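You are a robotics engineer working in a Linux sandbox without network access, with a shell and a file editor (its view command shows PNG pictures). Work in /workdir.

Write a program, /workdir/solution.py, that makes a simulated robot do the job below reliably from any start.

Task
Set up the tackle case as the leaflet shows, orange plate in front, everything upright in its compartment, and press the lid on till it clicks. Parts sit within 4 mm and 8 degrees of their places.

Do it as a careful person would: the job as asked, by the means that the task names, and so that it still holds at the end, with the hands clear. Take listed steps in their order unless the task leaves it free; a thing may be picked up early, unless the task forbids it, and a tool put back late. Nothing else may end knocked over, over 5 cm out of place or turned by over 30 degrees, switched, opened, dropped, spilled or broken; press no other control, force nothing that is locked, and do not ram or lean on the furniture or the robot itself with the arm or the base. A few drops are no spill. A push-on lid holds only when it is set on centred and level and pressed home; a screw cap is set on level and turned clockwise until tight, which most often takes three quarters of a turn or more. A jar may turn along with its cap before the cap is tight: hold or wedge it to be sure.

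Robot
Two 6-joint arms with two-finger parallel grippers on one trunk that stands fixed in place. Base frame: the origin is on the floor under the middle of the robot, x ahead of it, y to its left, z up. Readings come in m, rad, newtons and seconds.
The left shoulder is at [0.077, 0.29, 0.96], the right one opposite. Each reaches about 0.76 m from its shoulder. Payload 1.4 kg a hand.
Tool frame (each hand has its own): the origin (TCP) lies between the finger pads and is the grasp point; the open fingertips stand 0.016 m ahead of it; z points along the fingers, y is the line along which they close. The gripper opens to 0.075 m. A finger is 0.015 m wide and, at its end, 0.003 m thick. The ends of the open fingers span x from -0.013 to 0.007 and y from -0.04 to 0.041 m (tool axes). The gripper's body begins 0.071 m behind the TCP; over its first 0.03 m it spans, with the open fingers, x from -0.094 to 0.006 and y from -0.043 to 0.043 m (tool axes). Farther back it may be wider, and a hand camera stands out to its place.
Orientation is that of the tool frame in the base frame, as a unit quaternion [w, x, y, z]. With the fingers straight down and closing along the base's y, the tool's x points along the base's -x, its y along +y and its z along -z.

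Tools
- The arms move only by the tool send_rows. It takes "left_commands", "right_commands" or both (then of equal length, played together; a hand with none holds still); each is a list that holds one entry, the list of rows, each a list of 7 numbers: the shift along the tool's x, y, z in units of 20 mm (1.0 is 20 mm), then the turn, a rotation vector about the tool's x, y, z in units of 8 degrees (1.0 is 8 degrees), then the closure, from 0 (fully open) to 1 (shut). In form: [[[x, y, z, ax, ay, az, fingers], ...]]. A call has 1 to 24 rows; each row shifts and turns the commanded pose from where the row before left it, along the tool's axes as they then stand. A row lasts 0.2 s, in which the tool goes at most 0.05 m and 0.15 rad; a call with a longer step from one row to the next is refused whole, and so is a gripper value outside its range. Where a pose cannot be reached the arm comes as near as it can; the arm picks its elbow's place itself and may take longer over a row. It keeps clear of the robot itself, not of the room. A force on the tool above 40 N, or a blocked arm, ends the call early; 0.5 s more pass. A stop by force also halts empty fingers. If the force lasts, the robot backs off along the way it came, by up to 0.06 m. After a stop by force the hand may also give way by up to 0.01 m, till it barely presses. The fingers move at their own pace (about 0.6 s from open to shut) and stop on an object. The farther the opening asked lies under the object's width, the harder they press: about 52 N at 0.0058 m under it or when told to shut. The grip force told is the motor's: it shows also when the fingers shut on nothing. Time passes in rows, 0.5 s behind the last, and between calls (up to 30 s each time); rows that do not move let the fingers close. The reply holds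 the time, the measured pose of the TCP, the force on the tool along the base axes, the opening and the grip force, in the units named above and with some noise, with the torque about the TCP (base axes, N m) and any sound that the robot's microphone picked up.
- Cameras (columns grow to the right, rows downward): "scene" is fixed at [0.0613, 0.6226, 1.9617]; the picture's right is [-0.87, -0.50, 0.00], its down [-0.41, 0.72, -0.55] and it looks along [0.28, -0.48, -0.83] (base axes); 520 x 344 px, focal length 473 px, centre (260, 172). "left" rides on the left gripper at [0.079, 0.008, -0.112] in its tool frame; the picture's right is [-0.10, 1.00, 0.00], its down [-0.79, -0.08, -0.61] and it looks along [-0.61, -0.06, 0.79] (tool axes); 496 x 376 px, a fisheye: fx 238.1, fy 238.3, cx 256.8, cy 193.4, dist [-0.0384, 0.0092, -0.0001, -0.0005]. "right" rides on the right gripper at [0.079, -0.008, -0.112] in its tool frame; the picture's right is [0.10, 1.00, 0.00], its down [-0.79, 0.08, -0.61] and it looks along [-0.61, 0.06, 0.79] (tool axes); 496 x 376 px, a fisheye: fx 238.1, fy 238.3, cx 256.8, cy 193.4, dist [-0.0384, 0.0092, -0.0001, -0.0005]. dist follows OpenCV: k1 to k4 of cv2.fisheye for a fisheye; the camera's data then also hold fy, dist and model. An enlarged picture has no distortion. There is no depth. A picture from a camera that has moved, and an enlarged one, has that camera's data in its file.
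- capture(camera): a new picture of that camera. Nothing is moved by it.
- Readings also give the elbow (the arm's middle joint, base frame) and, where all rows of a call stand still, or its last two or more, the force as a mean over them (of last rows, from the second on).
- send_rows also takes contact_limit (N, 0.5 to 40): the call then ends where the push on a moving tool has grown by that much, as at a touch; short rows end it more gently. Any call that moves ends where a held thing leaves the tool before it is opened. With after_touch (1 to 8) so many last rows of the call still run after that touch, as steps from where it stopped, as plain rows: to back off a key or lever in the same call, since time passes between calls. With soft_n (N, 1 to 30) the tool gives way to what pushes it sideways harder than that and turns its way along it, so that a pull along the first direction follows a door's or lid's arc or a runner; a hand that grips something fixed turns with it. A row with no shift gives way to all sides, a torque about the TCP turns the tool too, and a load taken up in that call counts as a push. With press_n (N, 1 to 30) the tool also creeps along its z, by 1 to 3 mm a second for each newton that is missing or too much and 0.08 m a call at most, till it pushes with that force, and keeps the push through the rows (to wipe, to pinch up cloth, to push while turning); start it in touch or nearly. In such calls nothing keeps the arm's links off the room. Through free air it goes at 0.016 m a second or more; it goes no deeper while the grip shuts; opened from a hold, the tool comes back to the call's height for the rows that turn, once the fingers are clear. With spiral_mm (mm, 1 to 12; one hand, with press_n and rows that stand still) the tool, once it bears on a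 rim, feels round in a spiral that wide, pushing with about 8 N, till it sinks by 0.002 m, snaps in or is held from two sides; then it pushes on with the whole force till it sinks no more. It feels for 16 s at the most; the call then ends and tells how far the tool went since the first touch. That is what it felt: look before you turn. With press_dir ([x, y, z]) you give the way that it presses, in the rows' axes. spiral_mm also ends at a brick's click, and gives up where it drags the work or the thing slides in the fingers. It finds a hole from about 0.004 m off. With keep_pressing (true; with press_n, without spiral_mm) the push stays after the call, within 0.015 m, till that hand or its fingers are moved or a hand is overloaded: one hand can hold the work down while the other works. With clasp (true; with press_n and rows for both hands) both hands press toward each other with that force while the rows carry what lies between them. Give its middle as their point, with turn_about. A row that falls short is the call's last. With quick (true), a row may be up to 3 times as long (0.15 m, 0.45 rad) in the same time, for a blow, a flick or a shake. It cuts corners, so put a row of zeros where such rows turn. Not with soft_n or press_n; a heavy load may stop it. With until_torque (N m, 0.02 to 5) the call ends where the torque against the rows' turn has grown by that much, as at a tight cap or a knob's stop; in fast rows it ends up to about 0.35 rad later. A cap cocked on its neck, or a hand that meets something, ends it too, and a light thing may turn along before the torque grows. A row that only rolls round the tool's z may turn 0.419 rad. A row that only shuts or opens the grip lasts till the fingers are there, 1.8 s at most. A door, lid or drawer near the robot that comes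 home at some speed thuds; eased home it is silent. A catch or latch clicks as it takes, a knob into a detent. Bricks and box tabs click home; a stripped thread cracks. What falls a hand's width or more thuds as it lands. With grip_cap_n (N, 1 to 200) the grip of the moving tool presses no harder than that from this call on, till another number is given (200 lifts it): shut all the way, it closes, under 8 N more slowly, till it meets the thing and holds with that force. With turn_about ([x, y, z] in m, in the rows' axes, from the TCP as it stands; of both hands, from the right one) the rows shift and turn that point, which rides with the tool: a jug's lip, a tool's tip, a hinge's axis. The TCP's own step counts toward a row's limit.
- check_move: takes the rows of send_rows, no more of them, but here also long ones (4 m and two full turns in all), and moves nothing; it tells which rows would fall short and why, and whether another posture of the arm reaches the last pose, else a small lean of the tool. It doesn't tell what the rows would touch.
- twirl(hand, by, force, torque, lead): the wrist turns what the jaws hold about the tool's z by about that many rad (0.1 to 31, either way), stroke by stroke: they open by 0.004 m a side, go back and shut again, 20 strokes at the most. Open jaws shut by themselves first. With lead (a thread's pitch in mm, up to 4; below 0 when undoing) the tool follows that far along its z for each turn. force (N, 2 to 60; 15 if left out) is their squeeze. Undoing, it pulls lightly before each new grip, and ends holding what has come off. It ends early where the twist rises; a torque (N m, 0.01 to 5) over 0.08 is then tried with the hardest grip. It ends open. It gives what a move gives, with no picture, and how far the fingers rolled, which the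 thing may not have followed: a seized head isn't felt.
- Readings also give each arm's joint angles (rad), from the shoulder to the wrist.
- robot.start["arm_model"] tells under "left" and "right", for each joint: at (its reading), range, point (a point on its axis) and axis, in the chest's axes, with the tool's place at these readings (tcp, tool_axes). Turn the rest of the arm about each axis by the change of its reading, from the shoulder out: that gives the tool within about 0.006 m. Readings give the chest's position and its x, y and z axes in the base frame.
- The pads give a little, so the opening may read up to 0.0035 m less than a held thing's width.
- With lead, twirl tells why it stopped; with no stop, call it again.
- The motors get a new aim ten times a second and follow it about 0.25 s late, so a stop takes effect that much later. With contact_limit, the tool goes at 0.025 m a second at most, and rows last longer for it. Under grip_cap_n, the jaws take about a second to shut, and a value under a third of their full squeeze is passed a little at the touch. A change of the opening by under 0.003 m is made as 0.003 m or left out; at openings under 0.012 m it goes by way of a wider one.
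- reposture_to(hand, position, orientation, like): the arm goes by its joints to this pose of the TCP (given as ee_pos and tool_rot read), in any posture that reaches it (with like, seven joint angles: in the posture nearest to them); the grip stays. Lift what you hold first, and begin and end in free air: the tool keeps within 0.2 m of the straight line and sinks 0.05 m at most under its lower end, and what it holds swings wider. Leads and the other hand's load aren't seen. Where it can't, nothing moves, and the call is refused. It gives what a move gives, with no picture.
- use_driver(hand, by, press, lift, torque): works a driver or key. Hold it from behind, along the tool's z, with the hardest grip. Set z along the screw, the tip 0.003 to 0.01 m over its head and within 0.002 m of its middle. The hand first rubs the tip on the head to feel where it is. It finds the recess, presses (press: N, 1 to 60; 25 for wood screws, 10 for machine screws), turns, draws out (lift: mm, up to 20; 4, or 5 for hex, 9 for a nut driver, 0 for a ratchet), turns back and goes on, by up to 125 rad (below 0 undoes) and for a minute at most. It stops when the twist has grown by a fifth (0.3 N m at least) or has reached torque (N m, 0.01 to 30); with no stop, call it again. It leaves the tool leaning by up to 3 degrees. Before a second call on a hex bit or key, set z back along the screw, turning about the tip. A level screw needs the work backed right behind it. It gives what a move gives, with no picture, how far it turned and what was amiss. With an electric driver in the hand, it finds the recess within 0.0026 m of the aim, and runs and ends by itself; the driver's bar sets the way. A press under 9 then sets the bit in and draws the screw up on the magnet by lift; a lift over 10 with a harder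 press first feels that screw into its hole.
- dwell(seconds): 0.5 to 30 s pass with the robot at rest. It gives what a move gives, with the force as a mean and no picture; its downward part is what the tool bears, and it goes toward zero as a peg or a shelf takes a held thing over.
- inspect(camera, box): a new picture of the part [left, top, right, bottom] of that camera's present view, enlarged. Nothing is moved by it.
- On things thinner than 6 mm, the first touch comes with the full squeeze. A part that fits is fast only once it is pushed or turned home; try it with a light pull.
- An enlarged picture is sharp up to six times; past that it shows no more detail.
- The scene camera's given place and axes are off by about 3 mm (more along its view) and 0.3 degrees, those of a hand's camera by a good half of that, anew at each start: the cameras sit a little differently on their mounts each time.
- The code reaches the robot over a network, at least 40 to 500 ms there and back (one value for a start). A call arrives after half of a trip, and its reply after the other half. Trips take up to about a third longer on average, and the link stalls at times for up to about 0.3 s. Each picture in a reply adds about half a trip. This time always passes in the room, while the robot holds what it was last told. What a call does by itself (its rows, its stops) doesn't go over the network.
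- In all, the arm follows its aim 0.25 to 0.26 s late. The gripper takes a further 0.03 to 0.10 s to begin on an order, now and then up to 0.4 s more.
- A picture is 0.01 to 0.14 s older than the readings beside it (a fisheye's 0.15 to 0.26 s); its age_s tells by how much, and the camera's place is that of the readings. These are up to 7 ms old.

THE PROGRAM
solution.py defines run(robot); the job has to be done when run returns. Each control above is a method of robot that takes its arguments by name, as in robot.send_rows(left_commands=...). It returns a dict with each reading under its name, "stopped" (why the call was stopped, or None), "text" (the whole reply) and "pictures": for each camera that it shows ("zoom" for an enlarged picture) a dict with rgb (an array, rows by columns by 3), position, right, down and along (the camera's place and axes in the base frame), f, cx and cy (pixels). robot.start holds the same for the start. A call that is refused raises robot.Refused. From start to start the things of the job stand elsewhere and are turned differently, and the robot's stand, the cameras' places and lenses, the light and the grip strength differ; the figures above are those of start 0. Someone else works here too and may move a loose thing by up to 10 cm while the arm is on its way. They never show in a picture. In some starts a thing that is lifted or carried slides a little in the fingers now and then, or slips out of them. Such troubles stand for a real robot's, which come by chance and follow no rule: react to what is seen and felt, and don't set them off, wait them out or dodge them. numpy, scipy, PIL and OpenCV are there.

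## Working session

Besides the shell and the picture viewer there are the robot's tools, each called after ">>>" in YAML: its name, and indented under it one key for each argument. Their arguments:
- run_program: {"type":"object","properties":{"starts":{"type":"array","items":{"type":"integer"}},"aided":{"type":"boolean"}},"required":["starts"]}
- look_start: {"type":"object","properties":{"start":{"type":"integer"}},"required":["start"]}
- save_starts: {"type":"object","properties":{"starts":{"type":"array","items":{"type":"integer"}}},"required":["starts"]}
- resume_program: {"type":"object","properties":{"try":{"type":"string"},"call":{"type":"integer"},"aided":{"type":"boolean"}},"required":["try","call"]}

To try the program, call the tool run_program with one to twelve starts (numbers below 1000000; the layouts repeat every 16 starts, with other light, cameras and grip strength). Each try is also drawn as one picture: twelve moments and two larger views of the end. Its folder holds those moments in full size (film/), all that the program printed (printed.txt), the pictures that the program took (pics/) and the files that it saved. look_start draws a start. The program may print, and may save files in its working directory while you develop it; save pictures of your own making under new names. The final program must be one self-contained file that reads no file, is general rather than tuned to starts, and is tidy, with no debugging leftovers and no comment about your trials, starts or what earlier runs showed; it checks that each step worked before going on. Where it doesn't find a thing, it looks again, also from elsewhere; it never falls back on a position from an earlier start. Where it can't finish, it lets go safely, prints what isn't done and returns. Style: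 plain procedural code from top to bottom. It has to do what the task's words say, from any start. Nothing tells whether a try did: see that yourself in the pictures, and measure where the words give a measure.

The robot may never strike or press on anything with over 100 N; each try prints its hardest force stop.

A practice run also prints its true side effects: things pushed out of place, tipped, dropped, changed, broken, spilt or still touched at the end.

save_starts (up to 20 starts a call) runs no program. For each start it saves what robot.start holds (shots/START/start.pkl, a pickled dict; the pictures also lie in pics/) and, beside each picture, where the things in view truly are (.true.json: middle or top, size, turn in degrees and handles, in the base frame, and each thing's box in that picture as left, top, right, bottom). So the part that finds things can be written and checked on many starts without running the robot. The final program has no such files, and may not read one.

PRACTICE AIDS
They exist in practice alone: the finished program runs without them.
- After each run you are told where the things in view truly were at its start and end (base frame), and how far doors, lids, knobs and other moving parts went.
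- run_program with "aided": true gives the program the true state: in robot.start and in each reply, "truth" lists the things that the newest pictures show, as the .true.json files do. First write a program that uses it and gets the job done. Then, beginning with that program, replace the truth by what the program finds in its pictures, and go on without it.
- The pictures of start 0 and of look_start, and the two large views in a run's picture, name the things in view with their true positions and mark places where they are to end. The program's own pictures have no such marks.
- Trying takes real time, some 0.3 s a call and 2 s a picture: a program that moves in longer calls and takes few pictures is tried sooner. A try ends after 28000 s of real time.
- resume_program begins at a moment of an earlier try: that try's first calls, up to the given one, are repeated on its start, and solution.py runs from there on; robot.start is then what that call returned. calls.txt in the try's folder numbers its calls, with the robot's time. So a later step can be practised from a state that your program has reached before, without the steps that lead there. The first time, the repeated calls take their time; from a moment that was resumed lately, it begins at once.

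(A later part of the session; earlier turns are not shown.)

>>> resume_program:
  try: "044_start97"
  call: 693
  aided: true

```text
start 97: the program ran to its end; ended at 2906 s after 720 calls; force stops 1, the hardest at 40 N; side effects: none; picture: runs/046_start97/film.png
truly, at the start (base frame, m): tackle case middle [0.56, 0.048, 0.761], turned -99.0 degrees; divider middle [0.351, -0.227, 0.766], turned -81.0 degrees; divider middle [0.357, -0.262, 0.766], turned -81.0 degrees; divider middle [0.362, -0.298, 0.766], turned -81.0 degrees; divider middle [0.368, -0.333, 0.766], turned -81.0 degrees; divider middle [0.374, -0.369, 0.766], turned -81.0 degrees; divider middle [0.38, -0.404, 0.766], turned -81.0 degrees; gold jigging lure middle [0.557, 0.316, 0.748], turned -128.0 degrees; teal jigging lure middle [0.362, 0.104, 0.748], turned 16.0 degrees; green bait pot middle [0.365, -0.073, 0.752], turned 54.0 degrees; blue line spool middle [0.581, 0.429, 0.749], turned -115.0 degrees; blue line spool middle [0.343, 0.032, 0.749], turned -170.0 degrees; black bait pot middle [0.656, 0.272, 0.752], turned -35.0 degrees; red bobber middle [0.387, 0.167, 0.757], turned -113.0 degrees; yellow bobber middle [0.337, 0.284, 0.757], turned -26.0 degrees; pink depth weight middle [0.413, 0.027, 0.755], turned 9.0 degrees
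truly, at the end (base frame, m): tackle case middle [0.455, 0.03, 0.761], turned -89.0 degrees; divider middle [0.394, 0.098, 0.762], turned -89.0 degrees; divider middle [0.395, 0.029, 0.762], turned -89.0 degrees; divider middle [0.396, -0.039, 0.762], turned -89.0 degrees; divider middle [0.458, -0.038, 0.762], turned -89.0 degrees; divider middle [0.517, 0.031, 0.762], turned -89.0 degrees; divider middle [0.455, 0.099, 0.762], turned -89.0 degrees; gold jigging lure middle [0.516, 0.099, 0.752], turned -90.0 degrees; teal jigging lure middle [0.516, -0.038, 0.752], turned -90.0 degrees; green bait pot middle [0.454, 0.134, 0.756], turned 81.0 degrees; blue line spool middle [0.457, -0.002, 0.753], turned -130.0 degrees; blue line spool middle [0.456, 0.063, 0.753], turned -139.0 degrees; black bait pot middle [0.459, -0.073, 0.756], turned 48.0 degrees; red bobber middle [0.394, 0.133, 0.761], turned -60.0 degrees; yellow bobber middle [0.395, 0.065, 0.761], turned 110.0 degrees; pink depth weight middle [0.396, -0.005, 0.759], turned -90.0 degrees
```

```bash
cd /workdir/runs/046_start97; cat printed.txt | tail; grep -E "^[0-9]+ (right|closer|pack|aside|handover|STOP|CK|SLIP|width|heard|lid)" notes.txt | sed 's/np.float64//g; s/array//g' | cut -c1-130
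```

```text
0 CK 693
11 closer [('gold lure', (0.98))]
11 pack gold lure ('left', ([0.42 , 0.588]), (2.9), 0)
23 width 0.0211
42 CK 735
61 closer [('teal lure', (0.92))]
61 pack teal lure ('right', ([ 0.364, -0.583]), (5.4), 15)
73 width 0.0202
104 CK 797
108 closer [('green pot at 180, 0', (0.92))]
108 right green pot at 180, 0 [ 0.33  -0.522] 0 ('right', ([ 0.381, -0.564]), (5.2), 54)
119 width 0.0377
137 closer [('green pot at 85, 0', (0.87))]
137 right green pot at 85, 0 [ 0.393 -0.56 ] -134 ('right', ([ 0.404, -0.541]), (2.8), 50)
149 width 0.0379
169 closer [('green pot', (0.98))]
169 pack green pot ('right', ([ 0.389, -0.555]), (3.6), 30)
180 width 0.0378
208 closer [('green pot', (0.94))]
208 pack green pot ('left', ([0.432, 0.128]), (2.4), 15)
219 width 0.0377
237 CK 930
240 closer [('spool', (0.85)), ('spool', (0.87))]
243 closer [('spool', (0.87)), ('spool', (0.87))]
243 pack spool ('left', ([0.39 , 0.466]), (2.2), 20)
254 width 0.0445
272 CK 965
272 pack spool ('left', ([0.561, 0.427]), (2.2), 20)
283 width 0.0444
305 CK 998
310 closer [('black pot at 85, 0', (0.87))]
310 right black pot at 85, 0 [0.335 0.407] 1 None
310 right black pot at 85, 0 [0.335 0.407] 1 ('left', ([0.39 , 0.454]), (5.5), 18)
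321 width 0.0377
340 closer [('black pot', (0.98))]
340 pack black pot ('left', ([0.382, 0.435]), (1.3), 20)
351 width 0.0379
372 CK 1065
375 closer [('red bobber at 84, 0', (0.99))]
375 right red bobber at 84, 0 [ 0.356 -0.168] 0 ('right', ([ 0.42 , -0.181]), (5.6), 30)
386 width 0.0252
405 closer [('red bobber', (0.97))]
405 pack red bobber ('right', ([ 0.419, -0.194]), (0.3), 20)
416 width 0.0259
436 CK 1129
439 closer [('yellow bobber at 84, 0', (1.0))]
439 right yellow bobber at 84, 0 [0.333 0.279] -2 ('left', ([0.459, 0.336]), (3.5), 30)
450 width 0.0258
468 closer [('yellow bobber', (0.98))]
468 pack yellow bobber ('left', ([0.449, 0.346]), (0.2), 20)
480 width 0.0253
503 CK 1196
506 closer [('pink weight at 116, 0', (0.91))]
506 right pink weight at 116, 0 [0.343 0.355] -27 None
506 right pink weight at 116, 0 [0.343 0.355] -27 ('left', ([0.399, 0.396]), (4.3), 34)
517 width 0.0241
534 closer [('pink weight', (0.93))]
534 pack pink weight ('left', ([0.383, 0.413]), (0.4), 20)
545 width 0.0242
573 CK 1266
578 closer [('purple weight at 116, 0', (0.74))]
578 right purple weight at 116, 0 [0.342 0.218] 21 None
578 right purple weight at 116, 0 [0.342 0.218] 21 ('left', ([0.399, 0.366]), (4.6), 34)
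589 width 0.0241
606 closer [('purple weight', (0.81))]
606 pack purple weight ('left', ([0.384, 0.385]), (0.5), 20)
617 width 0.0239
646 CK 1339
684 pack lid ('right', ([ 0.563, -0.293]), (0.0), 15)
695 width 0.0136
710 lid [-0.4 -1.2  7.4 -1.   1.1 -1.9]
711 lid [-0.4  1.1 -0.5  1.6 -2.7  1.6]
713 STOP stopped in row 1 (right hand): the force on the tool passed its limit at 40 N (the readings are from after the stop); the
718 CK 1411
```

View /workdir/runs/046_start97/film.png

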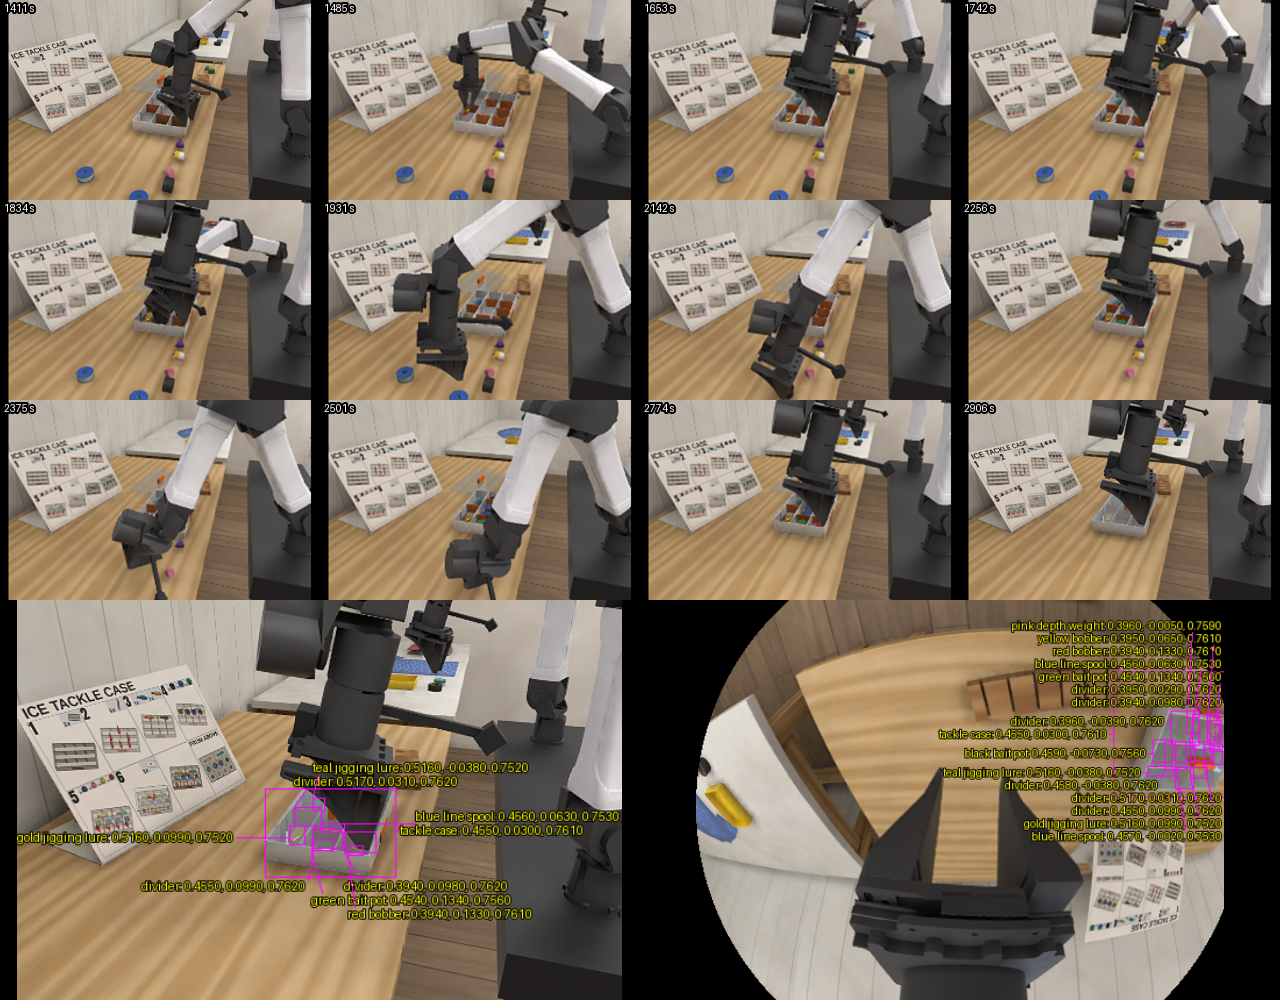

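```bash
cd /workdir; tail -12 runs/046_start97/notes.txt | cut -c1-330; cat src/e_work.py | sed -n 1,400p
```

```text
700 grip [ 0.293  0.405 -0.433  0.249  0.221 -0.541]
705 over [-2.  -1.1 11.5 -5.5  5.1  0.3]
707 over [ 1.2  1.6 13.5  5.8 -6.2  0.1]
709 over [-0.8 -1.1  9.1 -2.6  4.7 -1.7]
710 lid [-0.4 -1.2  7.4 -1.   1.1 -1.9]
711 lid [-0.4  1.1 -0.5  1.6 -2.7  1.6]
712 pressed [-0.1  2.7 -4.2  2.7 -3.7 -2.9]
712 TEXT heard: snap
713 pressed [-0.1  3.4 -9.2 -4.3  3.2 -6.2]
713 STOP stopped in row 1 (right hand): the force on the tool passed its limit at 40 N (the readings are from after the stop); the commanded pose is now the measured one
717 up 0.034 [ -7.1  -1.2 -20.9]
718 CK 1411
# ---------------------------------------------------------------- getting about

PARKING = (0.30, 0.42, 0.24, 10, 12)
CASE_LOOKOUTS = [(0.46, 0.08, 0.25, -25, 17), (0.40, 0.16, 0.26, -40, 20), (0.50, 0.22, 0.26, -10, 22)]
TABLE_LOOKOUTS = [(0.46, 0.08, 0.25, -25, 17), (0.34, 0.10, 0.22, -28, 12), (0.50, 0.34, 0.25, 0, 20), PARKING]
MORE_LOOKOUTS = [(0.58, 0.12, 0.18, -15, 38), (0.60, 0.38, 0.18, 5, 38), (0.46, 0.55, 0.20, 25, 20),
                 (0.42, 0.28, 0.16, 25, 8), (0.40, 0.00, 0.16, -40, 10), (0.28, 0.24, 0.16, -10, 0)]


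def lookout(arm, x, y, z, yaw, lean):
    """A pose of the left tool, mirrored for the right one; angles in degrees."""
    return pose([x, y * arm.side, z], attitude(yaw * arm.side * DEG, lean * DEG))


def other(w, arm):
    return w.arms[arm is w.arms[0]]


def nearer(w, point):
    return w.arms[int(point[1] < 0)]


def above(arm, T):
    """The pose over T at which this hand and what it holds pass over everything."""
    if not arm.held:
        return hovering(T)
    return hovering(T, apply(arm.held.pose, footprint(arm.held.sort.extent)))


def drawn_in(arm, T, reach):
    """Tool pose T, moved towards the arm's base until it is within that reach."""
    out = T[:2, 3] - arm.base[:2]
    return pose([*(out * min(reach / norm(out) - 1, 0)), 0]) @ T


def at_ease(w, arm, T):
    """Tool pose T, moved towards the arm's base until the elbow is well bent."""
    while joints_for(w, arm, T)[2] < 0.7:
        T = drawn_in(arm, T, norm(T[:2, 3] - arm.base[:2]) - 0.01)
    return T


def rise(w, arm):
    """Goes up until the hand passes over everything; at the end of its reach, inwards as well."""
    goal = above(arm, tool_pose(w, arm))
    for attempt in range(8):
        if tool_pose(w, arm)[2, 3] > goal[2, 3] - 0.011:
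            return get_in_step(w, arm)
        if attempt and strain(w, arm, goal) == np.inf:
            goal = drawn_in(arm, goal, norm(goal[:2, 3] - arm.base[:2]) - 0.015)
        glide(w, arm, goal, pace=0.015, free=False)
        arm.aim = arm.aim if arm.in_step else arm.q
    raise Unfinished(f"the {arm.hand} hand is stuck")


def travel(w, arm, T):
    """Goes up, then over to the target. After a stop it goes on more slowly, and bends a stretched elbow first."""
    for pace in (0.03, 0.02, 0.01, 0.005):
        rise(w, arm)
        if glide(w, arm, T, pace=pace):
            return
        glide(w, arm, at_ease(w, arm, tool_pose(w, arm)), pace=0.003, free=False)
    raise Unfinished(f"the {arm.hand} arm is blocked")


def descend(w, arm, T, *heights):
    """Comes down over a tool pose by way of those heights, mending its aim at each."""
    for height in heights:
        far = norm(gap(tool_pose(w, arm), raised(T, height))[:3]) > 0.025
        if not (glide(w, arm, raised(T, height), pace=0.012) if far else inch(w, arm, raised(T, height))):
            break


def step_back(w, arm):
    """Sends an arm to its post, out of the other one's way."""
    post = lookout(arm, *PARKING) if arm.post is None else arm.post
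    if norm(gap(tool_pose(w, arm), post)[:3]) > 0.025:
        travel(w, arm, post)


def visit(w, arm, T):
    step_back(w, other(w, arm))
    travel(w, arm, T)


# ---------------------------------------------------------------- looking

PLATE = grid([-CASE_HALF[0] - 0.002], np.linspace(-0.028, 0.028, 8), np.linspace(0.014, 0.026, 4))


def find_case(w, arm):
    """Looks for the case from where the hand is, then from lookouts. Returns a picture of it."""
    for place in [None] + CASE_LOOKOUTS:
        if place:
            visit(w, arm, lookout(arm, *place))
        view = snap(w, arm)
        if (w.spread[CASE_STATE, CASE_STATE][0, 0] < 0.05 ** 2 and track_case(w, view)) or spot_case(w, view):
            return view
    raise Unfinished("the case was not found")


def calibrate(w, arm):
    """Learns the errors of an arm and its camera by looking at the case from several sides that have to agree."""
    visit(w, arm, lookout(arm, *CASE_LOOKOUTS[0]))
    set_opening(w, arm, FULL_OPENING)
    balance(w, arm)
    before = w.state.copy(), w.spread.copy()
    for attempt in range(4):
        views, found = [find_case(w, arm)], [case_pose(w)[:2, 3]]
        for back, aside, *stance in ((0.06, 0.05, 0.17, -50, 22), (0.08, 0, 0.16, 15, 25), (0, 0.04, 0.2, -20, 40)):
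            x, y = found[-1]
            travel(w, arm, lookout(arm, min(x - back, 0.56 if back == 0 else 0.48), max(y * arm.side + aside, 0), *stance))
            views.append(find_case(w, arm))
            found.append(case_pose(w)[:2, 3])
        note("calibrated", np.ptp(found, axis=0) * 1000)
        if np.ptp(found, axis=0).max() < 0.02:
            return seat_camera(w, arm, views)
        w.state, w.spread = before[0].copy(), before[1].copy()
        loosen_case(w, 0.05 * attempt, 0.3 * attempt)
    raise Unfinished("the views of the case do not agree")


def plate_in_front(w, arm):
    """Whether the side of the case that faces the robot bears the orange plate."""
    x, y, yaw = w.state[CASE_STATE]
    shares = []
    for aside in (0.03, -0.03):
        visit(w, arm, pose([min(x - 0.14, 0.45), y + aside, 0.16], attitude(-0.3 * arm.side, 15 * DEG)))
        view = find_case(w, arm)
        shares.append(share_of(view, "orange", apply(case_pose(w) @ flat(0, 0, wrap(yaw, np.pi) - yaw), PLATE)))
    return np.mean(shares) > 0.35


def look(w, arm):
    """Keeps the case and the loose things up to date from where the hand is. Returns the picture."""
    view = snap(w, arm)
    track_case(w, view)
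    notice(w, view)
    return view


def missing(w):
    """The sorts of which fewer loose ones are known than places wait for."""
    waiting = [each.sort for each in w.places if not each.filled]
    return [sort for sort in waiting if sum(each is sort for each in waiting) > len(loose(w, sort))]


def survey(w, lookouts, enough=lambda: False):
    """Looks over the table with both hands in turn, until it has seen enough. Returns the pictures."""
    views = []
    for arm in sorted(free_arms(w), key=lambda arm: arm.side * tool_pose(w, arm)[1, 3]):
        for place in lookouts:
            if not enough():
                visit(w, arm, lookout(arm, *place))
                views.append(look(w, arm))
    return views


def find(w, sort):
    """The loose things of a sort; searches for them if none is known."""
    for lookouts in (TABLE_LOOKOUTS, TABLE_LOOKOUTS + MORE_LOOKOUTS):
        survey(w, lookouts, lambda: loose(w, sort))
        w.upset |= not loose(w, sort)
    if not loose(w, sort):
        raise Unfinished(f"no {sort.name} was found")
    return loose(w, sort)


def measure(w, arm, parts, T, spread, least=0.45):
    """The pose of a thing near T, from an enlarged picture; None if it is not there."""
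    points = apply(T, np.vstack([shape for _, shape in parts]))
    view = snap(w, arm, points.mean(0), norm(points - points.mean(0), axis=1).max() + 0.012)
    T, agrees, in_view = fit_outline(w, view, parts, T, spread)
    fill = filled(w, view, parts, T)
    note("measure", round(agrees, 2), round(in_view, 2), round(fill, 2))
    return T if agrees > least and in_view > 0.25 and fill > 0.1 and agrees + fill > 0.9 else None


def forget(w, thing):
    w.things = [each for each in w.things if each is not thing]


def still_there(w, arm, thing):
    """Measures a thing from close by; forgets it if it is gone."""
    T = measure(w, arm, thing.sort.parts, thing.pose, leeway(thing.sort, thing.pose, 0.004))
    if T is None:
        forget(w, thing)
        return False
    thing.pose, thing.doubt = T, 0.0
    return True


# ---------------------------------------------------------------- taking and laying

def gripped(arm, sort):
    """Whether the fingers stand as far apart as that sort of thing is wide."""
    return sort.thinnest < arm.width < 2 * sort.half[1] + (0.01 if sort is LID else 0.004)


def check_grip(w, arm):
    """Measures how the held thing sits in the fingers."""
    held = arm.held
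    spread = [0.003, 0.003, 0.0015, 0, 0, 0.08 * (held.sort.symmetry > 0)]
    T = measure(w, arm, held.sort.parts, tool_pose(w, arm) @ held.pose, spread, 0.6 if held.sort is LID else 0.45)
    if T is not None:
        note("grip", offset(inv(tool_pose(w, arm) @ held.pose) @ T) * 1000)
        held.pose = inv(tool_pose(w, arm)) @ T


def after_slip(w, arm):
    """Clears the hand that has lost its load, and looks where that fell."""
    point, arm.held, w.upset = tool_pose(w, arm)[:2, 3], None, True
    note("SLIP", tool_pose(w, arm)[:3, 3])
    rise(w, arm)
    set_opening(w, arm, FULL_OPENING)
    for each in w.arms:
        each.post = None
    for height, aside in ((0.2, -0.3), (0.13, 0.2)):
        look(w, overlook(w, point, height, aside))


def let_go(w, arm, width):
    """Opens the fingers, but not so far that they wedge between walls, and draws them off slowly."""
    least = 2 * arm.held.sort.half[1] + 0.001 if arm.held else 0
    off = -tool_pose(w, arm)[:3, 2] if arm.held and arm.held.sort.rightings else np.array([0, 0, 0.7])
    arm.held = arm.post = None
    set_opening(w, arm, width)
    if arm.width < width - 0.0006:
        note("wedged", width, arm.width)
        set_opening(w, arm, max(arm.width - 0.0025, least))
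    T = tool_pose(w, arm)
    for length in (0.01, 0.026):
        inch(w, arm, pose(length * off) @ T, pace=0.004, free=False)
    note("up", width, gap(tool_pose(w, arm), T)[:3] @ T[:3, :3] * 1000)
    rise(w, arm)


def take(w, plan):
    """Picks a thing up, unless a closer look shows it elsewhere than planned. Tells whether it is held."""
    arm, thing, planned = plan.arm, plan.thing, plan.thing.pose
    giver, handed = other(w, arm), planned[2, 3] > 0.1
    if giver.post is not None and norm(gap(giver.post, planned)[:2]) < 0.25 and not handed:
        giver.post = None
    visit(w, arm, hovering(planned @ plan.approach))
    set_opening(w, arm, plan.width)
    look(w, arm)
    top = thing.sort.height - thing.sort.grip_height + 0.012
    for heights in ((top + 0.012, top + 0.006), (top, 0.4 * top, 0)):
        if not still_there(w, arm, thing) or thing.sort is not plan.sort or np.any(np.abs(gap(thing.pose, planned)) > np.repeat([0.007, 0.12], 3)):
            return False
        descend(w, arm, thing.pose @ plan.approach, *heights)
    sunk = inv(thing.pose @ plan.approach) @ tool_pose(w, arm)
    note("sunk", offset(sunk) * 1000)
    if norm(sunk[:3, 3]) > 0.005:
        return False
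    lies_flat = thing.sort.height < 0.005
    if lies_flat:
        inch(w, arm, raised(thing.pose @ plan.approach, -0.005), free=False)
    squeeze(w, arm, 50 if thing.sort in (DIVIDERS, LID) else 10 if lies_flat else 20)
    note("width", arm.width)
    if not gripped(arm, thing.sort):
        let_go(w, arm, plan.width)
        return False
    if handed:
        let_go(w, giver, FULL_OPENING)
    forget(w, thing)
    remaining = offset(inv(thing.pose @ plan.approach) @ tool_pose(w, arm)) * [1, 0, 1, 0, 1, 0]
    arm.held = SimpleNamespace(sort=thing.sort, pose=inv(plan.hold @ nudge(remaining)), home=thing.pose)
    rise(w, arm)
    if thing.sort is LID:
        arm.post = raised(drawn_in(arm, above(arm, thing.pose @ plan.hold), 0.45), 0.02)
        travel(w, arm, arm.post)
    return True


def lay(w, arm, goal):
    """Sets the held thing down at the pose that goal() gives."""
    sort = arm.held.sort

    def tool(height):
        return raised(goal() @ inv(arm.held.pose), height)

    if in_case(w, goal()):
        arrive(w, arm, lambda: tool(0))
    else:
        travel(w, arm, above(arm, tool(0)))
    check_grip(w, arm)
    descend(w, arm, tool(0), 0.04, 0.022)
    for _ in range(4):
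        descend(w, arm, tool(0), 0.013, 0.008, 0.004)
        inch(w, arm, tool(0.0005), free=False)
        miss = gap(tool_pose(w, arm) @ arm.held.pose, goal())
        note("laid", miss * 1000)
        if norm(miss[:2]) < (0.0013 if in_case(w, goal()) else 0.01) or miss[2] > 0.006:
            break
    widths = [opening_for(sort, spare) for spare in (0.009, 0.007, 0.005, 0.004, 0.003)]
    roomy = [width for width in widths if crowding(tool_pose(w, arm), width, obstacles(w)) < 3]
    let_go(w, arm, max(roomy + [opening_for(sort, RELEASE_GAP)]))


def put_down(w, arm):
    """Lays what a hand holds on a free spot of the table that it reaches with ease."""
    held = arm.held
    spots, costs = free_spots(w, SimpleNamespace(sort=held.sort, pose=tool_pose(w, arm) @ held.pose), [])
    goals = np.vstack([held.home[None], (spots[:, None] @ lays(held.sort)[0]).reshape(-1, 4, 4)])
    costs = np.r_[50, np.repeat(costs, len(lays(held.sort)[0]))]
    costs += sum(strain(w, arm, raised(goals @ inv(held.pose), height)) for height in (0, TRAVEL_HEIGHT))
    lay(w, arm, lambda: goals[costs.argmin()])


def relay(w, plan):
    """Carries out a plan for moving a thing on the table, and looks at the outcome."""
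    if take(w, plan):
        lay(w, plan.arm, lambda: plan.goal @ plan.turn)
        w.tried.append((plan.sort, plan.thing.pose))
        look(w, plan.arm)


def set_aside(w, thing, zone, onward=None):
    """Tries once to move a thing to a free spot outside a zone, from which it can go on to the onward pose."""
    plan = detour(w, thing, zone, onward)
    note("aside", thing.sort.name, thing.pose[:2, 3], plan and (plan.arm.hand, plan.goal[:2, 3].round(3), round(plan.cost, 1)))
    if thing.sort is LID and (plan is None or plan.cost > 9) and draw_in(w, thing):
        return
    if plan is not None:
        return relay(w, plan)
    if onward is not None:
        clear_access(w, thing)
    look_closer(w, thing)


def clear_access(w, thing):
    """Moves what bars an easy grip on a thing: a small part, or else the case."""
    poses, widths, costs = min((taking_costs(w, arm, thing, []) for arm in w.arms), key=lambda each: each[2].min())
    slant, grip = np.unravel_index(np.argmin(costs + w.restless * w.random.random(costs.shape)), costs.shape)
    hand = apply(poses[slant, grip], np.vstack([finger_points(widths[slant]), body_points()]))
    for part in w.things:
        if part is not thing and part.sort not in (DIVIDERS, LID) and clearance(hand, prisms_of(part.sort, part.pose)) < 0.007:
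            return set_aside(w, part, [prism(pose(point), (0.01, 0.01), RIM) for point in hand[hand[:, 2] < RIM][::12]])
    if not in_case(w, thing.pose) and clearance(hand, swept([case_pose(w)])) < 0.007:
        stand_case(w)


def set_upright(w, thing):
    """Turns a fallen thing a step towards upright, or else lays it where that can be done."""
    for turn in thing.sort.rightings:
        plan = detour(w, thing, [], None, turn)
        note("right", thing.sort.name, thing.pose[:2, 3], round(heading(thing.pose) / DEG), plan and (plan.arm.hand, plan.goal[:2, 3].round(3), round(plan.cost, 1), round(np.arccos(-plan.hold[2, 2]) / DEG)))
        if plan is not None and plan.cost < 12 + w.restless:
            return relay(w, plan)
    spots, costs = free_spots(w, thing, [])
    costs += reaching_costs(w, thing.sort, spots, turn).min((0, 2))
    set_aside(w, thing, [], spots[costs.argmin()] @ turn)


def look_closer(w, thing):
    """Finds out anew what a thing is and how it lies, from an enlarged picture."""
    arm = overlook(w, thing.pose[:2, 3], 0.11, w.random.uniform(-0.3, 0.3))
    forget(w, thing)
    notice(w, snap(w, arm, thing.pose[:3, 3], thing.sort.half[0] + 0.03))
    look(w, arm)
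    for each in w.things:
        each.doubt *= not overlap(each, thing)
    note("closer", [(each.sort.name, round(each.merit, 2)) for each in loose(w, thing.sort.upright)])


# ---------------------------------------------------------------- the case

def slide_case(w, stroke):
    """Grips a wall of the case and slides it along the stroke's route."""
    arm, start = stroke.arm, stroke.route[0]
    visit(w, arm, hovering(start @ stroke.hold))
    set_opening(w, arm, WALL_OPENING)
    notice(w, find_case(w, arm))
    if norm(gap(case_pose(w), start)[:2]) > 0.012 or blocking(w, stroke.route):
        return
    travel(w, arm, hovering(case_pose(w) @ stroke.hold))
    descend(w, arm, case_pose(w) @ stroke.hold, 0.022, 0)
    if 0.001 < squeeze(w, arm, 50) < 0.006:
        hold = inv(case_pose(w)) @ tool_pose(w, arm)
        glide(w, arm, *(stroke.route[1:] @ hold), pace=0.015, free=False)
        moved = tool_pose(w, arm) @ inv(hold)
        w.state[CASE_STATE] = *moved[:2, 3], heading(moved)
    loosen_case(w, 0.005, 0.05)
    let_go(w, arm, WALL_OPENING)
    notice(w, find_case(w, arm))


def stand_case(w, goal=None):
    """Slides the case, clearing its way first, until its places are within reach and its plate is in front."""
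    for _ in range(40):
        if goal is None or case_route(w, goal) is None:
            goal = best_stand(w)
            note("stand", w.state[CASE_STATE], goal is not None and np.r_[goal[:2, 3], heading(goal)])
        if goal is None:
            break
        if np.all(np.abs(gap(case_pose(w), goal)) < np.repeat([0.008, 3 * DEG], 3)):
            w.stand = case_pose(w)
            return
        route = case_route(w, goal)
```

```bash
cd /workdir; cat src/e_work.py | sed -n 400,743p
```

```text
        route = case_route(w, goal)
        things = blocking(w, route)
        if things:
            careful(set_aside, w, things[w.random.integers(len(things))], swept(route))
            continue
        stroke = best_stroke(w, route)
        if stroke.cost == np.inf:
            break
        note("stroke", stroke.arm.hand, stroke.hold[:2, 3], len(stroke.route), len(route))
        slide_case(w, stroke)
        note("case", w.state[CASE_STATE])
    raise Unfinished("the case could not be brought within reach")


def keep_stand(w):
    """Stands the case anew if it has been moved. Tells whether it had."""
    moved = np.any(np.abs(gap(case_pose(w), w.stand)) > np.repeat([0.025, 10 * DEG], 3))
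    if moved:
        note("MOVED", w.state[CASE_STATE])
        for arm in w.arms:
            arm.post = None
        survey(w, TABLE_LOOKOUTS)
        stand_case(w, w.stand)
    return moved


def arrive(w, arm, tool):
    """Brings a loaded hand over the case, to above the pose that tool() gives once the case has been seen."""
    visit(w, arm, above(arm, tool()))
    find_case(w, arm)
    if keep_stand(w):
        arrive(w, arm, tool)
    visit(w, arm, above(arm, tool()))


def set_up_case(w):
    """Finds the case and everything else, and stands the case within reach with its plate in front."""
    for arm in w.arms:
        calibrate(w, arm)
    if not plate_in_front(w, nearer(w, w.state[CASE_STATE])):
        w.state[CASE_STATE][2] += np.pi
    w.edge = table_edge(survey(w, TABLE_LOOKOUTS))
    w.things = [thing for thing in w.things if thing.pose[0, 3] > w.edge]
    survey(w, MORE_LOOKOUTS, lambda: not missing(w))
    note("missing", [sort.name for sort in missing(w)], len(w.things), len(w.rack), w.edge)
    w.middle, w.back = case_pose(w)[1, 3], apply(case_pose(w), footprint(CASE_HALF))[:, 0].max() + 0.04
    stand_case(w)


# ---------------------------------------------------------------- dividers

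def side_view(w, arm):
    """A tool pose at an end of the case, from which the camera sees the dividers' faces."""
    return case_pose(w) @ pose([0, 0.21 * arm.side, 0.235], attitude(-arm.side * np.pi / 2, 40 * DEG))


def watch_divider(w, arm):
    """Measures the held divider with the other hand's camera, which sees it from the side."""
    watcher = other(w, arm)
    track_case(w, snap(w, watcher))
    T = measure(w, watcher, DIVIDERS.parts, tool_pose(w, arm) @ arm.held.pose, [0.005, 0, 0.004, 0, 0.12, 0])
    if T is not None:
        note("watched", offset(inv(tool_pose(w, arm) @ arm.held.pose) @ T) * 1000)
        arm.held.pose = inv(tool_pose(w, arm)) @ T
    return T is not None


def seated(w, watcher, target):
    """Looks whether a slot holds its divider, and no higher than it should."""
    view = find_case(w, watcher)
    T = case_pose(w) @ target.pose
    view = snap(w, watcher, T[:3, 3] + [0, 0, 0.025], 0.045)
    face, over = [share_of(view, "orange", apply(T, grid(np.linspace(-0.018, 0.018, 9), [-0.001 * watcher.side], heights)))
                  for heights in ([0.015, 0.025, 0.033], [0.039])]
    note("seated", face, over)
    return face > 0.7 and not over > 0.3


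def slot_in(w, plan, target):
    """Leads the held divider into its slot: near corner first, then against that wall until the far one drops."""
    arm, watcher = plan.arm, other(w, plan.arm)

    def tool(back, height, tilt):
        slot = pose(target.pose[:3, 3] * [1, 1, 0] + [back, aside, height], about(1, -tilt * DEG))
        return case_pose(w) @ slot @ plan.turn @ inv(arm.held.pose)

    def astray():
        return (inv(case_pose(w) @ target.pose) @ tool_pose(w, arm) @ arm.held.pose)[1, 3]

    def sunk(depth):
        return RIM - (tool_pose(w, arm) @ arm.held.pose)[2, 3] > depth

    for back, aside in 0.001 * np.array([(0, 0), (0, 0), (-1, -1), (0, 1), (-2, 0), (1.5, 0), (0, -2), (0, 2)]):
        arrive(w, arm, lambda: tool(back, RIM, 3))
        watcher.post = side_view(w, watcher)
        step_back(w, watcher)
        descend(w, arm, tool(back, RIM, 3), 0.014, 0.01)
        track_case(w, snap(w, arm))
        watch_divider(w, arm)
        for _ in range(4):
            descend(w, arm, tool(back, RIM, 3), 0.007, 0.004)
            if abs(astray() - aside) < 0.001:
                break
        for step in ((back, RIM - 0.005, 3), (-0.003, RIM - 0.007, 2), (-0.002, RIM - 0.016, 0)):
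            inch(w, arm, tool(*step), 0.0007, pace=0.004, free=False)
            note("slot", offset(inv(case_pose(w) @ target.pose) @ tool_pose(w, arm) @ arm.held.pose @ inv(plan.turn)) * 1000)
            if sunk(0.008):
                break
        loosen_case(w, 0.001, 0.005)
        if sunk(0.008) and abs(astray()) < 0.003:
            glide(w, arm, tool(0, CASE_FLOOR - 0.01, 0), pace=0.008, free=False)
            glide(w, arm, tool(0, CASE_FLOOR, 0), pace=0.008, free=False)
            note("depth", astray() * 1000)
            if sunk(0.03) and abs(astray()) < 0.0028:
                break
    else:
        raise Unfinished("a divider does not go into its slot")
    let_go(w, arm, opening_for(DIVIDERS, 0.007))


# ---------------------------------------------------------------- the lid

def draw_in(w, lid):
    """Drags a lid that lies awkwardly far off a little nearer. Tells whether there was a way to."""
    arm, planned = nearer(w, lid.pose[:2, 3]), lid.pose
    pull = best_pull(w, arm, lid) if norm(planned[:2, 3] - arm.base[:2]) > 0.57 else None
    if pull is None:
        return False
    note("pull", planned[:2, 3], heading(planned), pull[0][:3, 3], pull[1][:3, 3], np.arccos(-pull[0][2, 2]) / DEG)
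    visit(w, arm, hovering(pull[0]))
    set_opening(w, arm, FULL_OPENING)
    if still_there(w, arm, lid) and norm(gap(lid.pose, planned)[:2]) < 0.01:
        shift = pose([*gap(lid.pose, planned)[:2], 0])
        set_opening(w, arm, 0)
        descend(w, arm, shift @ pull[0], 0.025, 0.012, 0)
        glide(w, arm, *raised(shift @ pull, -0.008), pace=0.008, free=False)
        note("pulled", gap(tool_pose(w, arm), shift @ pull[1])[:3] * 1000)
        let_go(w, arm, 0)
        set_opening(w, arm, FULL_OPENING)
        forget(w, lid)
    look(w, arm)
    return True


def press_on(w, plan, target):
    """Sets the held lid on, in a loose grip that lets it settle, and presses it. Tells whether it clicked."""
    arm = plan.arm

    def tool(height):
        return raised(case_pose(w) @ target.pose @ plan.turn @ inv(arm.held.pose), height)

    visit(w, arm, above(arm, tool(0)))
    if not track_case(w, snap(w, arm)):
        step_back(w, arm)
        find_case(w, other(w, arm))
        keep_stand(w)
        visit(w, arm, above(arm, tool(0)))
    check_grip(w, arm)
    descend(w, arm, tool(0), 0.028, 0.022)
    track_case(w, snap(w, arm))
    for _ in range(5):
        descend(w, arm, tool(0), 0.018, 0.014)
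        miss = gap(tool_pose(w, arm), tool(0))
        note("over", miss * 1000)
        if norm(miss[:2]) < 0.0014 and abs(miss[5]) < 0.01:
            break
    for height in (0.007, -0.001):
        inch(w, arm, tool(height), 0.0007, free=False, grip_cap_n=6)
        note("lid", gap(tool_pose(w, arm), tool(0)) * 1000)
    w.heard = ""
    for push in ({"press_n": 18}, {"press_n": 30}, {"press_n": 30, "spiral_mm": 5}):
        if "snap" not in w.heard:
            send(w, arm, [arm.aim], rest=10, grip_cap_n=50, press_dir=(-tool_pose(w, arm)[2, :3]).tolist(), **push)
            arm.aim, arm.in_step = arm.q, False
            note("pressed", gap(tool_pose(w, arm), tool(0)) * 1000)
    loosen_case(w, 0.001, 0.005)
    left = tool_pose(w, arm) @ arm.held.pose
    w.things.append(SimpleNamespace(sort=LID, pose=flat(*left[:2, 3], heading(left), RIM - 0.002), doubt=0.0, merit=1.0))
    let_go(w, arm, opening_for(LID, 0.01))
    return "snap" in w.heard


# ---------------------------------------------------------------- packing

def overlook(w, point, height, aside):
    """Brings the nearer hand to where its camera looks steeply down on a point; returns its arm."""
    arm = nearer(w, point)
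    out = point - arm.base[:2]
    reach = np.clip(norm(out), 0.25, 0.6)
    yaw, lean = np.arctan2(out[1], out[0]), np.interp(reach, [0.42, 0.6], [8, 36]) * DEG
    T = pose([*(arm.base[:2] + out / norm(out) * reach), height], attitude(yaw + aside, lean))
    visit(w, arm, at_ease(w, arm, T))
    return arm


def in_place(w, target, allowed):
    """Looks whether a place holds its part; in doubt, a second time from elsewhere."""
    misses = []
    for height, aside, share in ((0.12, 0, 0.8), (0.1, 0.3, 1)):
        arm = overlook(w, (case_pose(w) @ target.pose)[:2, 3], height, aside)
        view = find_case(w, arm)
        T = measure(w, arm, target.sort.parts, case_pose(w) @ target.pose, leeway(target.sort, target.pose, 0.003))
        if T is not None:
            misses.append(offset(inv(case_pose(w) @ target.pose) @ T))
            note("in place", target.sort.name, misses[-1] * 1000, true_miss(target))
            miss = np.mean(misses, 0) / (share * allowed)
            if norm(miss[:2]) < 1 and abs(miss[2]) < 1.5 and abs(miss[5]) < 32:
                return True
    notice(w, view)
    return False


def careful(step, w, *details):
    """Does a step in which something is carried; if that slips, sees where it went."""
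    try:
        step(w, *details)
    except Slipped as slip:
        after_slip(w, *slip.args)


def put_in(w, plan, target, allowed):
    """Carries out a plan for filling a place, and checks the outcome."""
    if not take(w, plan):
        return
    if target.sort is LID:
        target.filled = press_on(w, plan, target)
    elif target.sort is DIVIDERS:
        slot_in(w, plan, target)
        target.filled = seated(w, other(w, plan.arm), target)
    else:
        lay(w, plan.arm, lambda: case_pose(w) @ target.pose @ plan.turn)
        target.filled = in_place(w, target, allowed)
    if not target.filled:
        look(w, plan.arm)


def hand_over(w, lying, target):
    """Picks a flat divider up by its ends and stands it in the air, where the other hand takes it by its faces."""
    def effort(plan):
        fingers = (plan.goal @ plan.hold)[:3, 2]
        taking = strain(w, other(w, plan.arm), raised(plan.goal @ lying.sort.rest @ grips(DIVIDERS)[0], 0.03))
        return plan.cost + taking.min() + 10 * fingers[1] * plan.arm.side + 20 * max(-fingers[2], 0)

    stands = flat(*grid([0.38, 0.45], [-0.06, 0.06], np.arange(0, 360, 20) * DEG).T, 0.17) @ inv(lying.sort.rest)
    plan = min(transfers(w, lying, stands), key=effort, default=None)
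    note("handover", lying.pose[:3, 3], round(heading(lying.pose) / DEG), plan and (plan.arm.hand, round(effort(plan), 1), (plan.goal @ plan.hold)[:3, 2].round(2)))
    if plan is None and in_case(w, lying.pose):
        lying.sort, lying.pose = CROSSWISE_DIVIDER, lying.pose @ lying.sort.rest @ inv(CROSSWISE_DIVIDER.rest)
        set_aside(w, lying, [])
        return forget(w, lying)
    if plan is None or effort(plan) > 8 + w.restless:
        return set_aside(w, lying, [], flat(0.45, 0, 0, 0.17) @ lying.sort.rightings[0])
    if take(w, plan):
        giver = plan.arm
        giver.post = plan.goal @ plan.hold
        visit(w, giver, giver.post)
        standing = SimpleNamespace(sort=DIVIDERS, pose=tool_pose(w, giver) @ giver.held.pose @ lying.sort.rest, doubt=0.0)
        for _ in range(4):
            for onward in transfers(w, standing, [case_pose(w) @ target.pose] if giver.held else []):
                put_in(w, onward, target, 0)
        if giver.held:
            giver.post = None
            put_down(w, giver)
            look(w, giver)


def advance(w, target, attempt):
    """Takes one step towards filling a place: clears it, rights the part, brings it nearer, or puts it in."""
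    goal, allowed = case_pose(w) @ target.pose, min(0.0027 + 0.0002 * attempt, 0.0035)
    strays = [thing for thing in w.things if thing.sort.upright is not target.sort and in_case(w, thing.pose)]
    if w.upset and strays:
        return set_aside(w, strays[0], [])
    things = find(w, target.sort)
    things = ([thing for thing in things if in_case(w, thing.pose)]
              or [thing for thing in things if thing.sort is target.sort] or things)
    if w.upset and things[0].doubt and things[0].sort not in (DIVIDERS, LID):
        return look_closer(w, things[0])
    if things[0].sort is FLAT_DIVIDER:
        return hand_over(w, things[0], target)
    if things[0].sort.rightings:
        return set_upright(w, things[0])
    limit = 5 + attempt if target.sort is LID else 16
    plans = [plan for thing in things if thing.sort is target.sort for plan in transfers(w, thing, [goal])]
    plan = min((plan for plan in plans if plan.cost < limit), key=lambda plan: plan.cost, default=None)
    note("pack", target.sort.name, plan and (plan.arm.hand, plan.thing.pose[:2, 3].round(3), round(plan.cost, 1), round(np.arccos(-plan.hold[2, 2]) / DEG)))
    if plan is not None:
        return put_in(w, plan, target, allowed)
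    if in_case(w, things[0].pose) and target.sort not in (DIVIDERS, LID):
        target.filled = in_place(w, target, 0.0035)
    if not target.filled:
        set_aside(w, things[0], [], goal)


def pack(w, target):
    """Fills a place, in as many steps as it takes."""
    if target.sort is not DIVIDERS:
        for arm in w.arms:
            arm.post = None
    for attempt in range(24):
        keep_stand(w)
        w.restless = 0.3 * attempt
        careful(advance, w, target, attempt)
        if target.filled:
            w.things = [thing for thing in w.things if norm(gap(thing.pose, case_pose(w) @ target.pose)[:2]) > 0.015]
            checkpoint(w)
            return
    raise Unfinished(f"the {target.sort.name} could not be put in its place")


def do_job(w):
    set_up_case(w)
    checkpoint(w)
    fill_case(w)


def fill_case(w):
    """Packs the parts in the leaflet's order. If anything has fallen, all are checked again before the lid goes on."""
    *parts, lid = w.places
    for review in (True, True, False):
        for target in parts:
            if not target.filled:
                pack(w, target)
        for target in parts:
            if review and w.upset and target.sort is not DIVIDERS:
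                target.filled = False
                target.filled = in_place(w, target, 0.0037)
        if all(target.filled for target in parts):
            return pack(w, lid)


def run(robot):
    w = begin(robot)
    try:
        do_job(w)
    except (Unfinished, robot.Refused) as reason:
        print(f"Stopped: {reason}. Not in place:", ", ".join(each.sort.name for each in w.places if not each.filled))
    for arm in sorted(w.arms, key=lambda arm: not arm.held):
        try:
            if arm.held:
                careful(put_down, w, arm)
            arm.post = None
            step_back(w, arm)
        except (Unfinished, robot.Refused) as reason:
            print("The hand could not be cleared:", reason)
```

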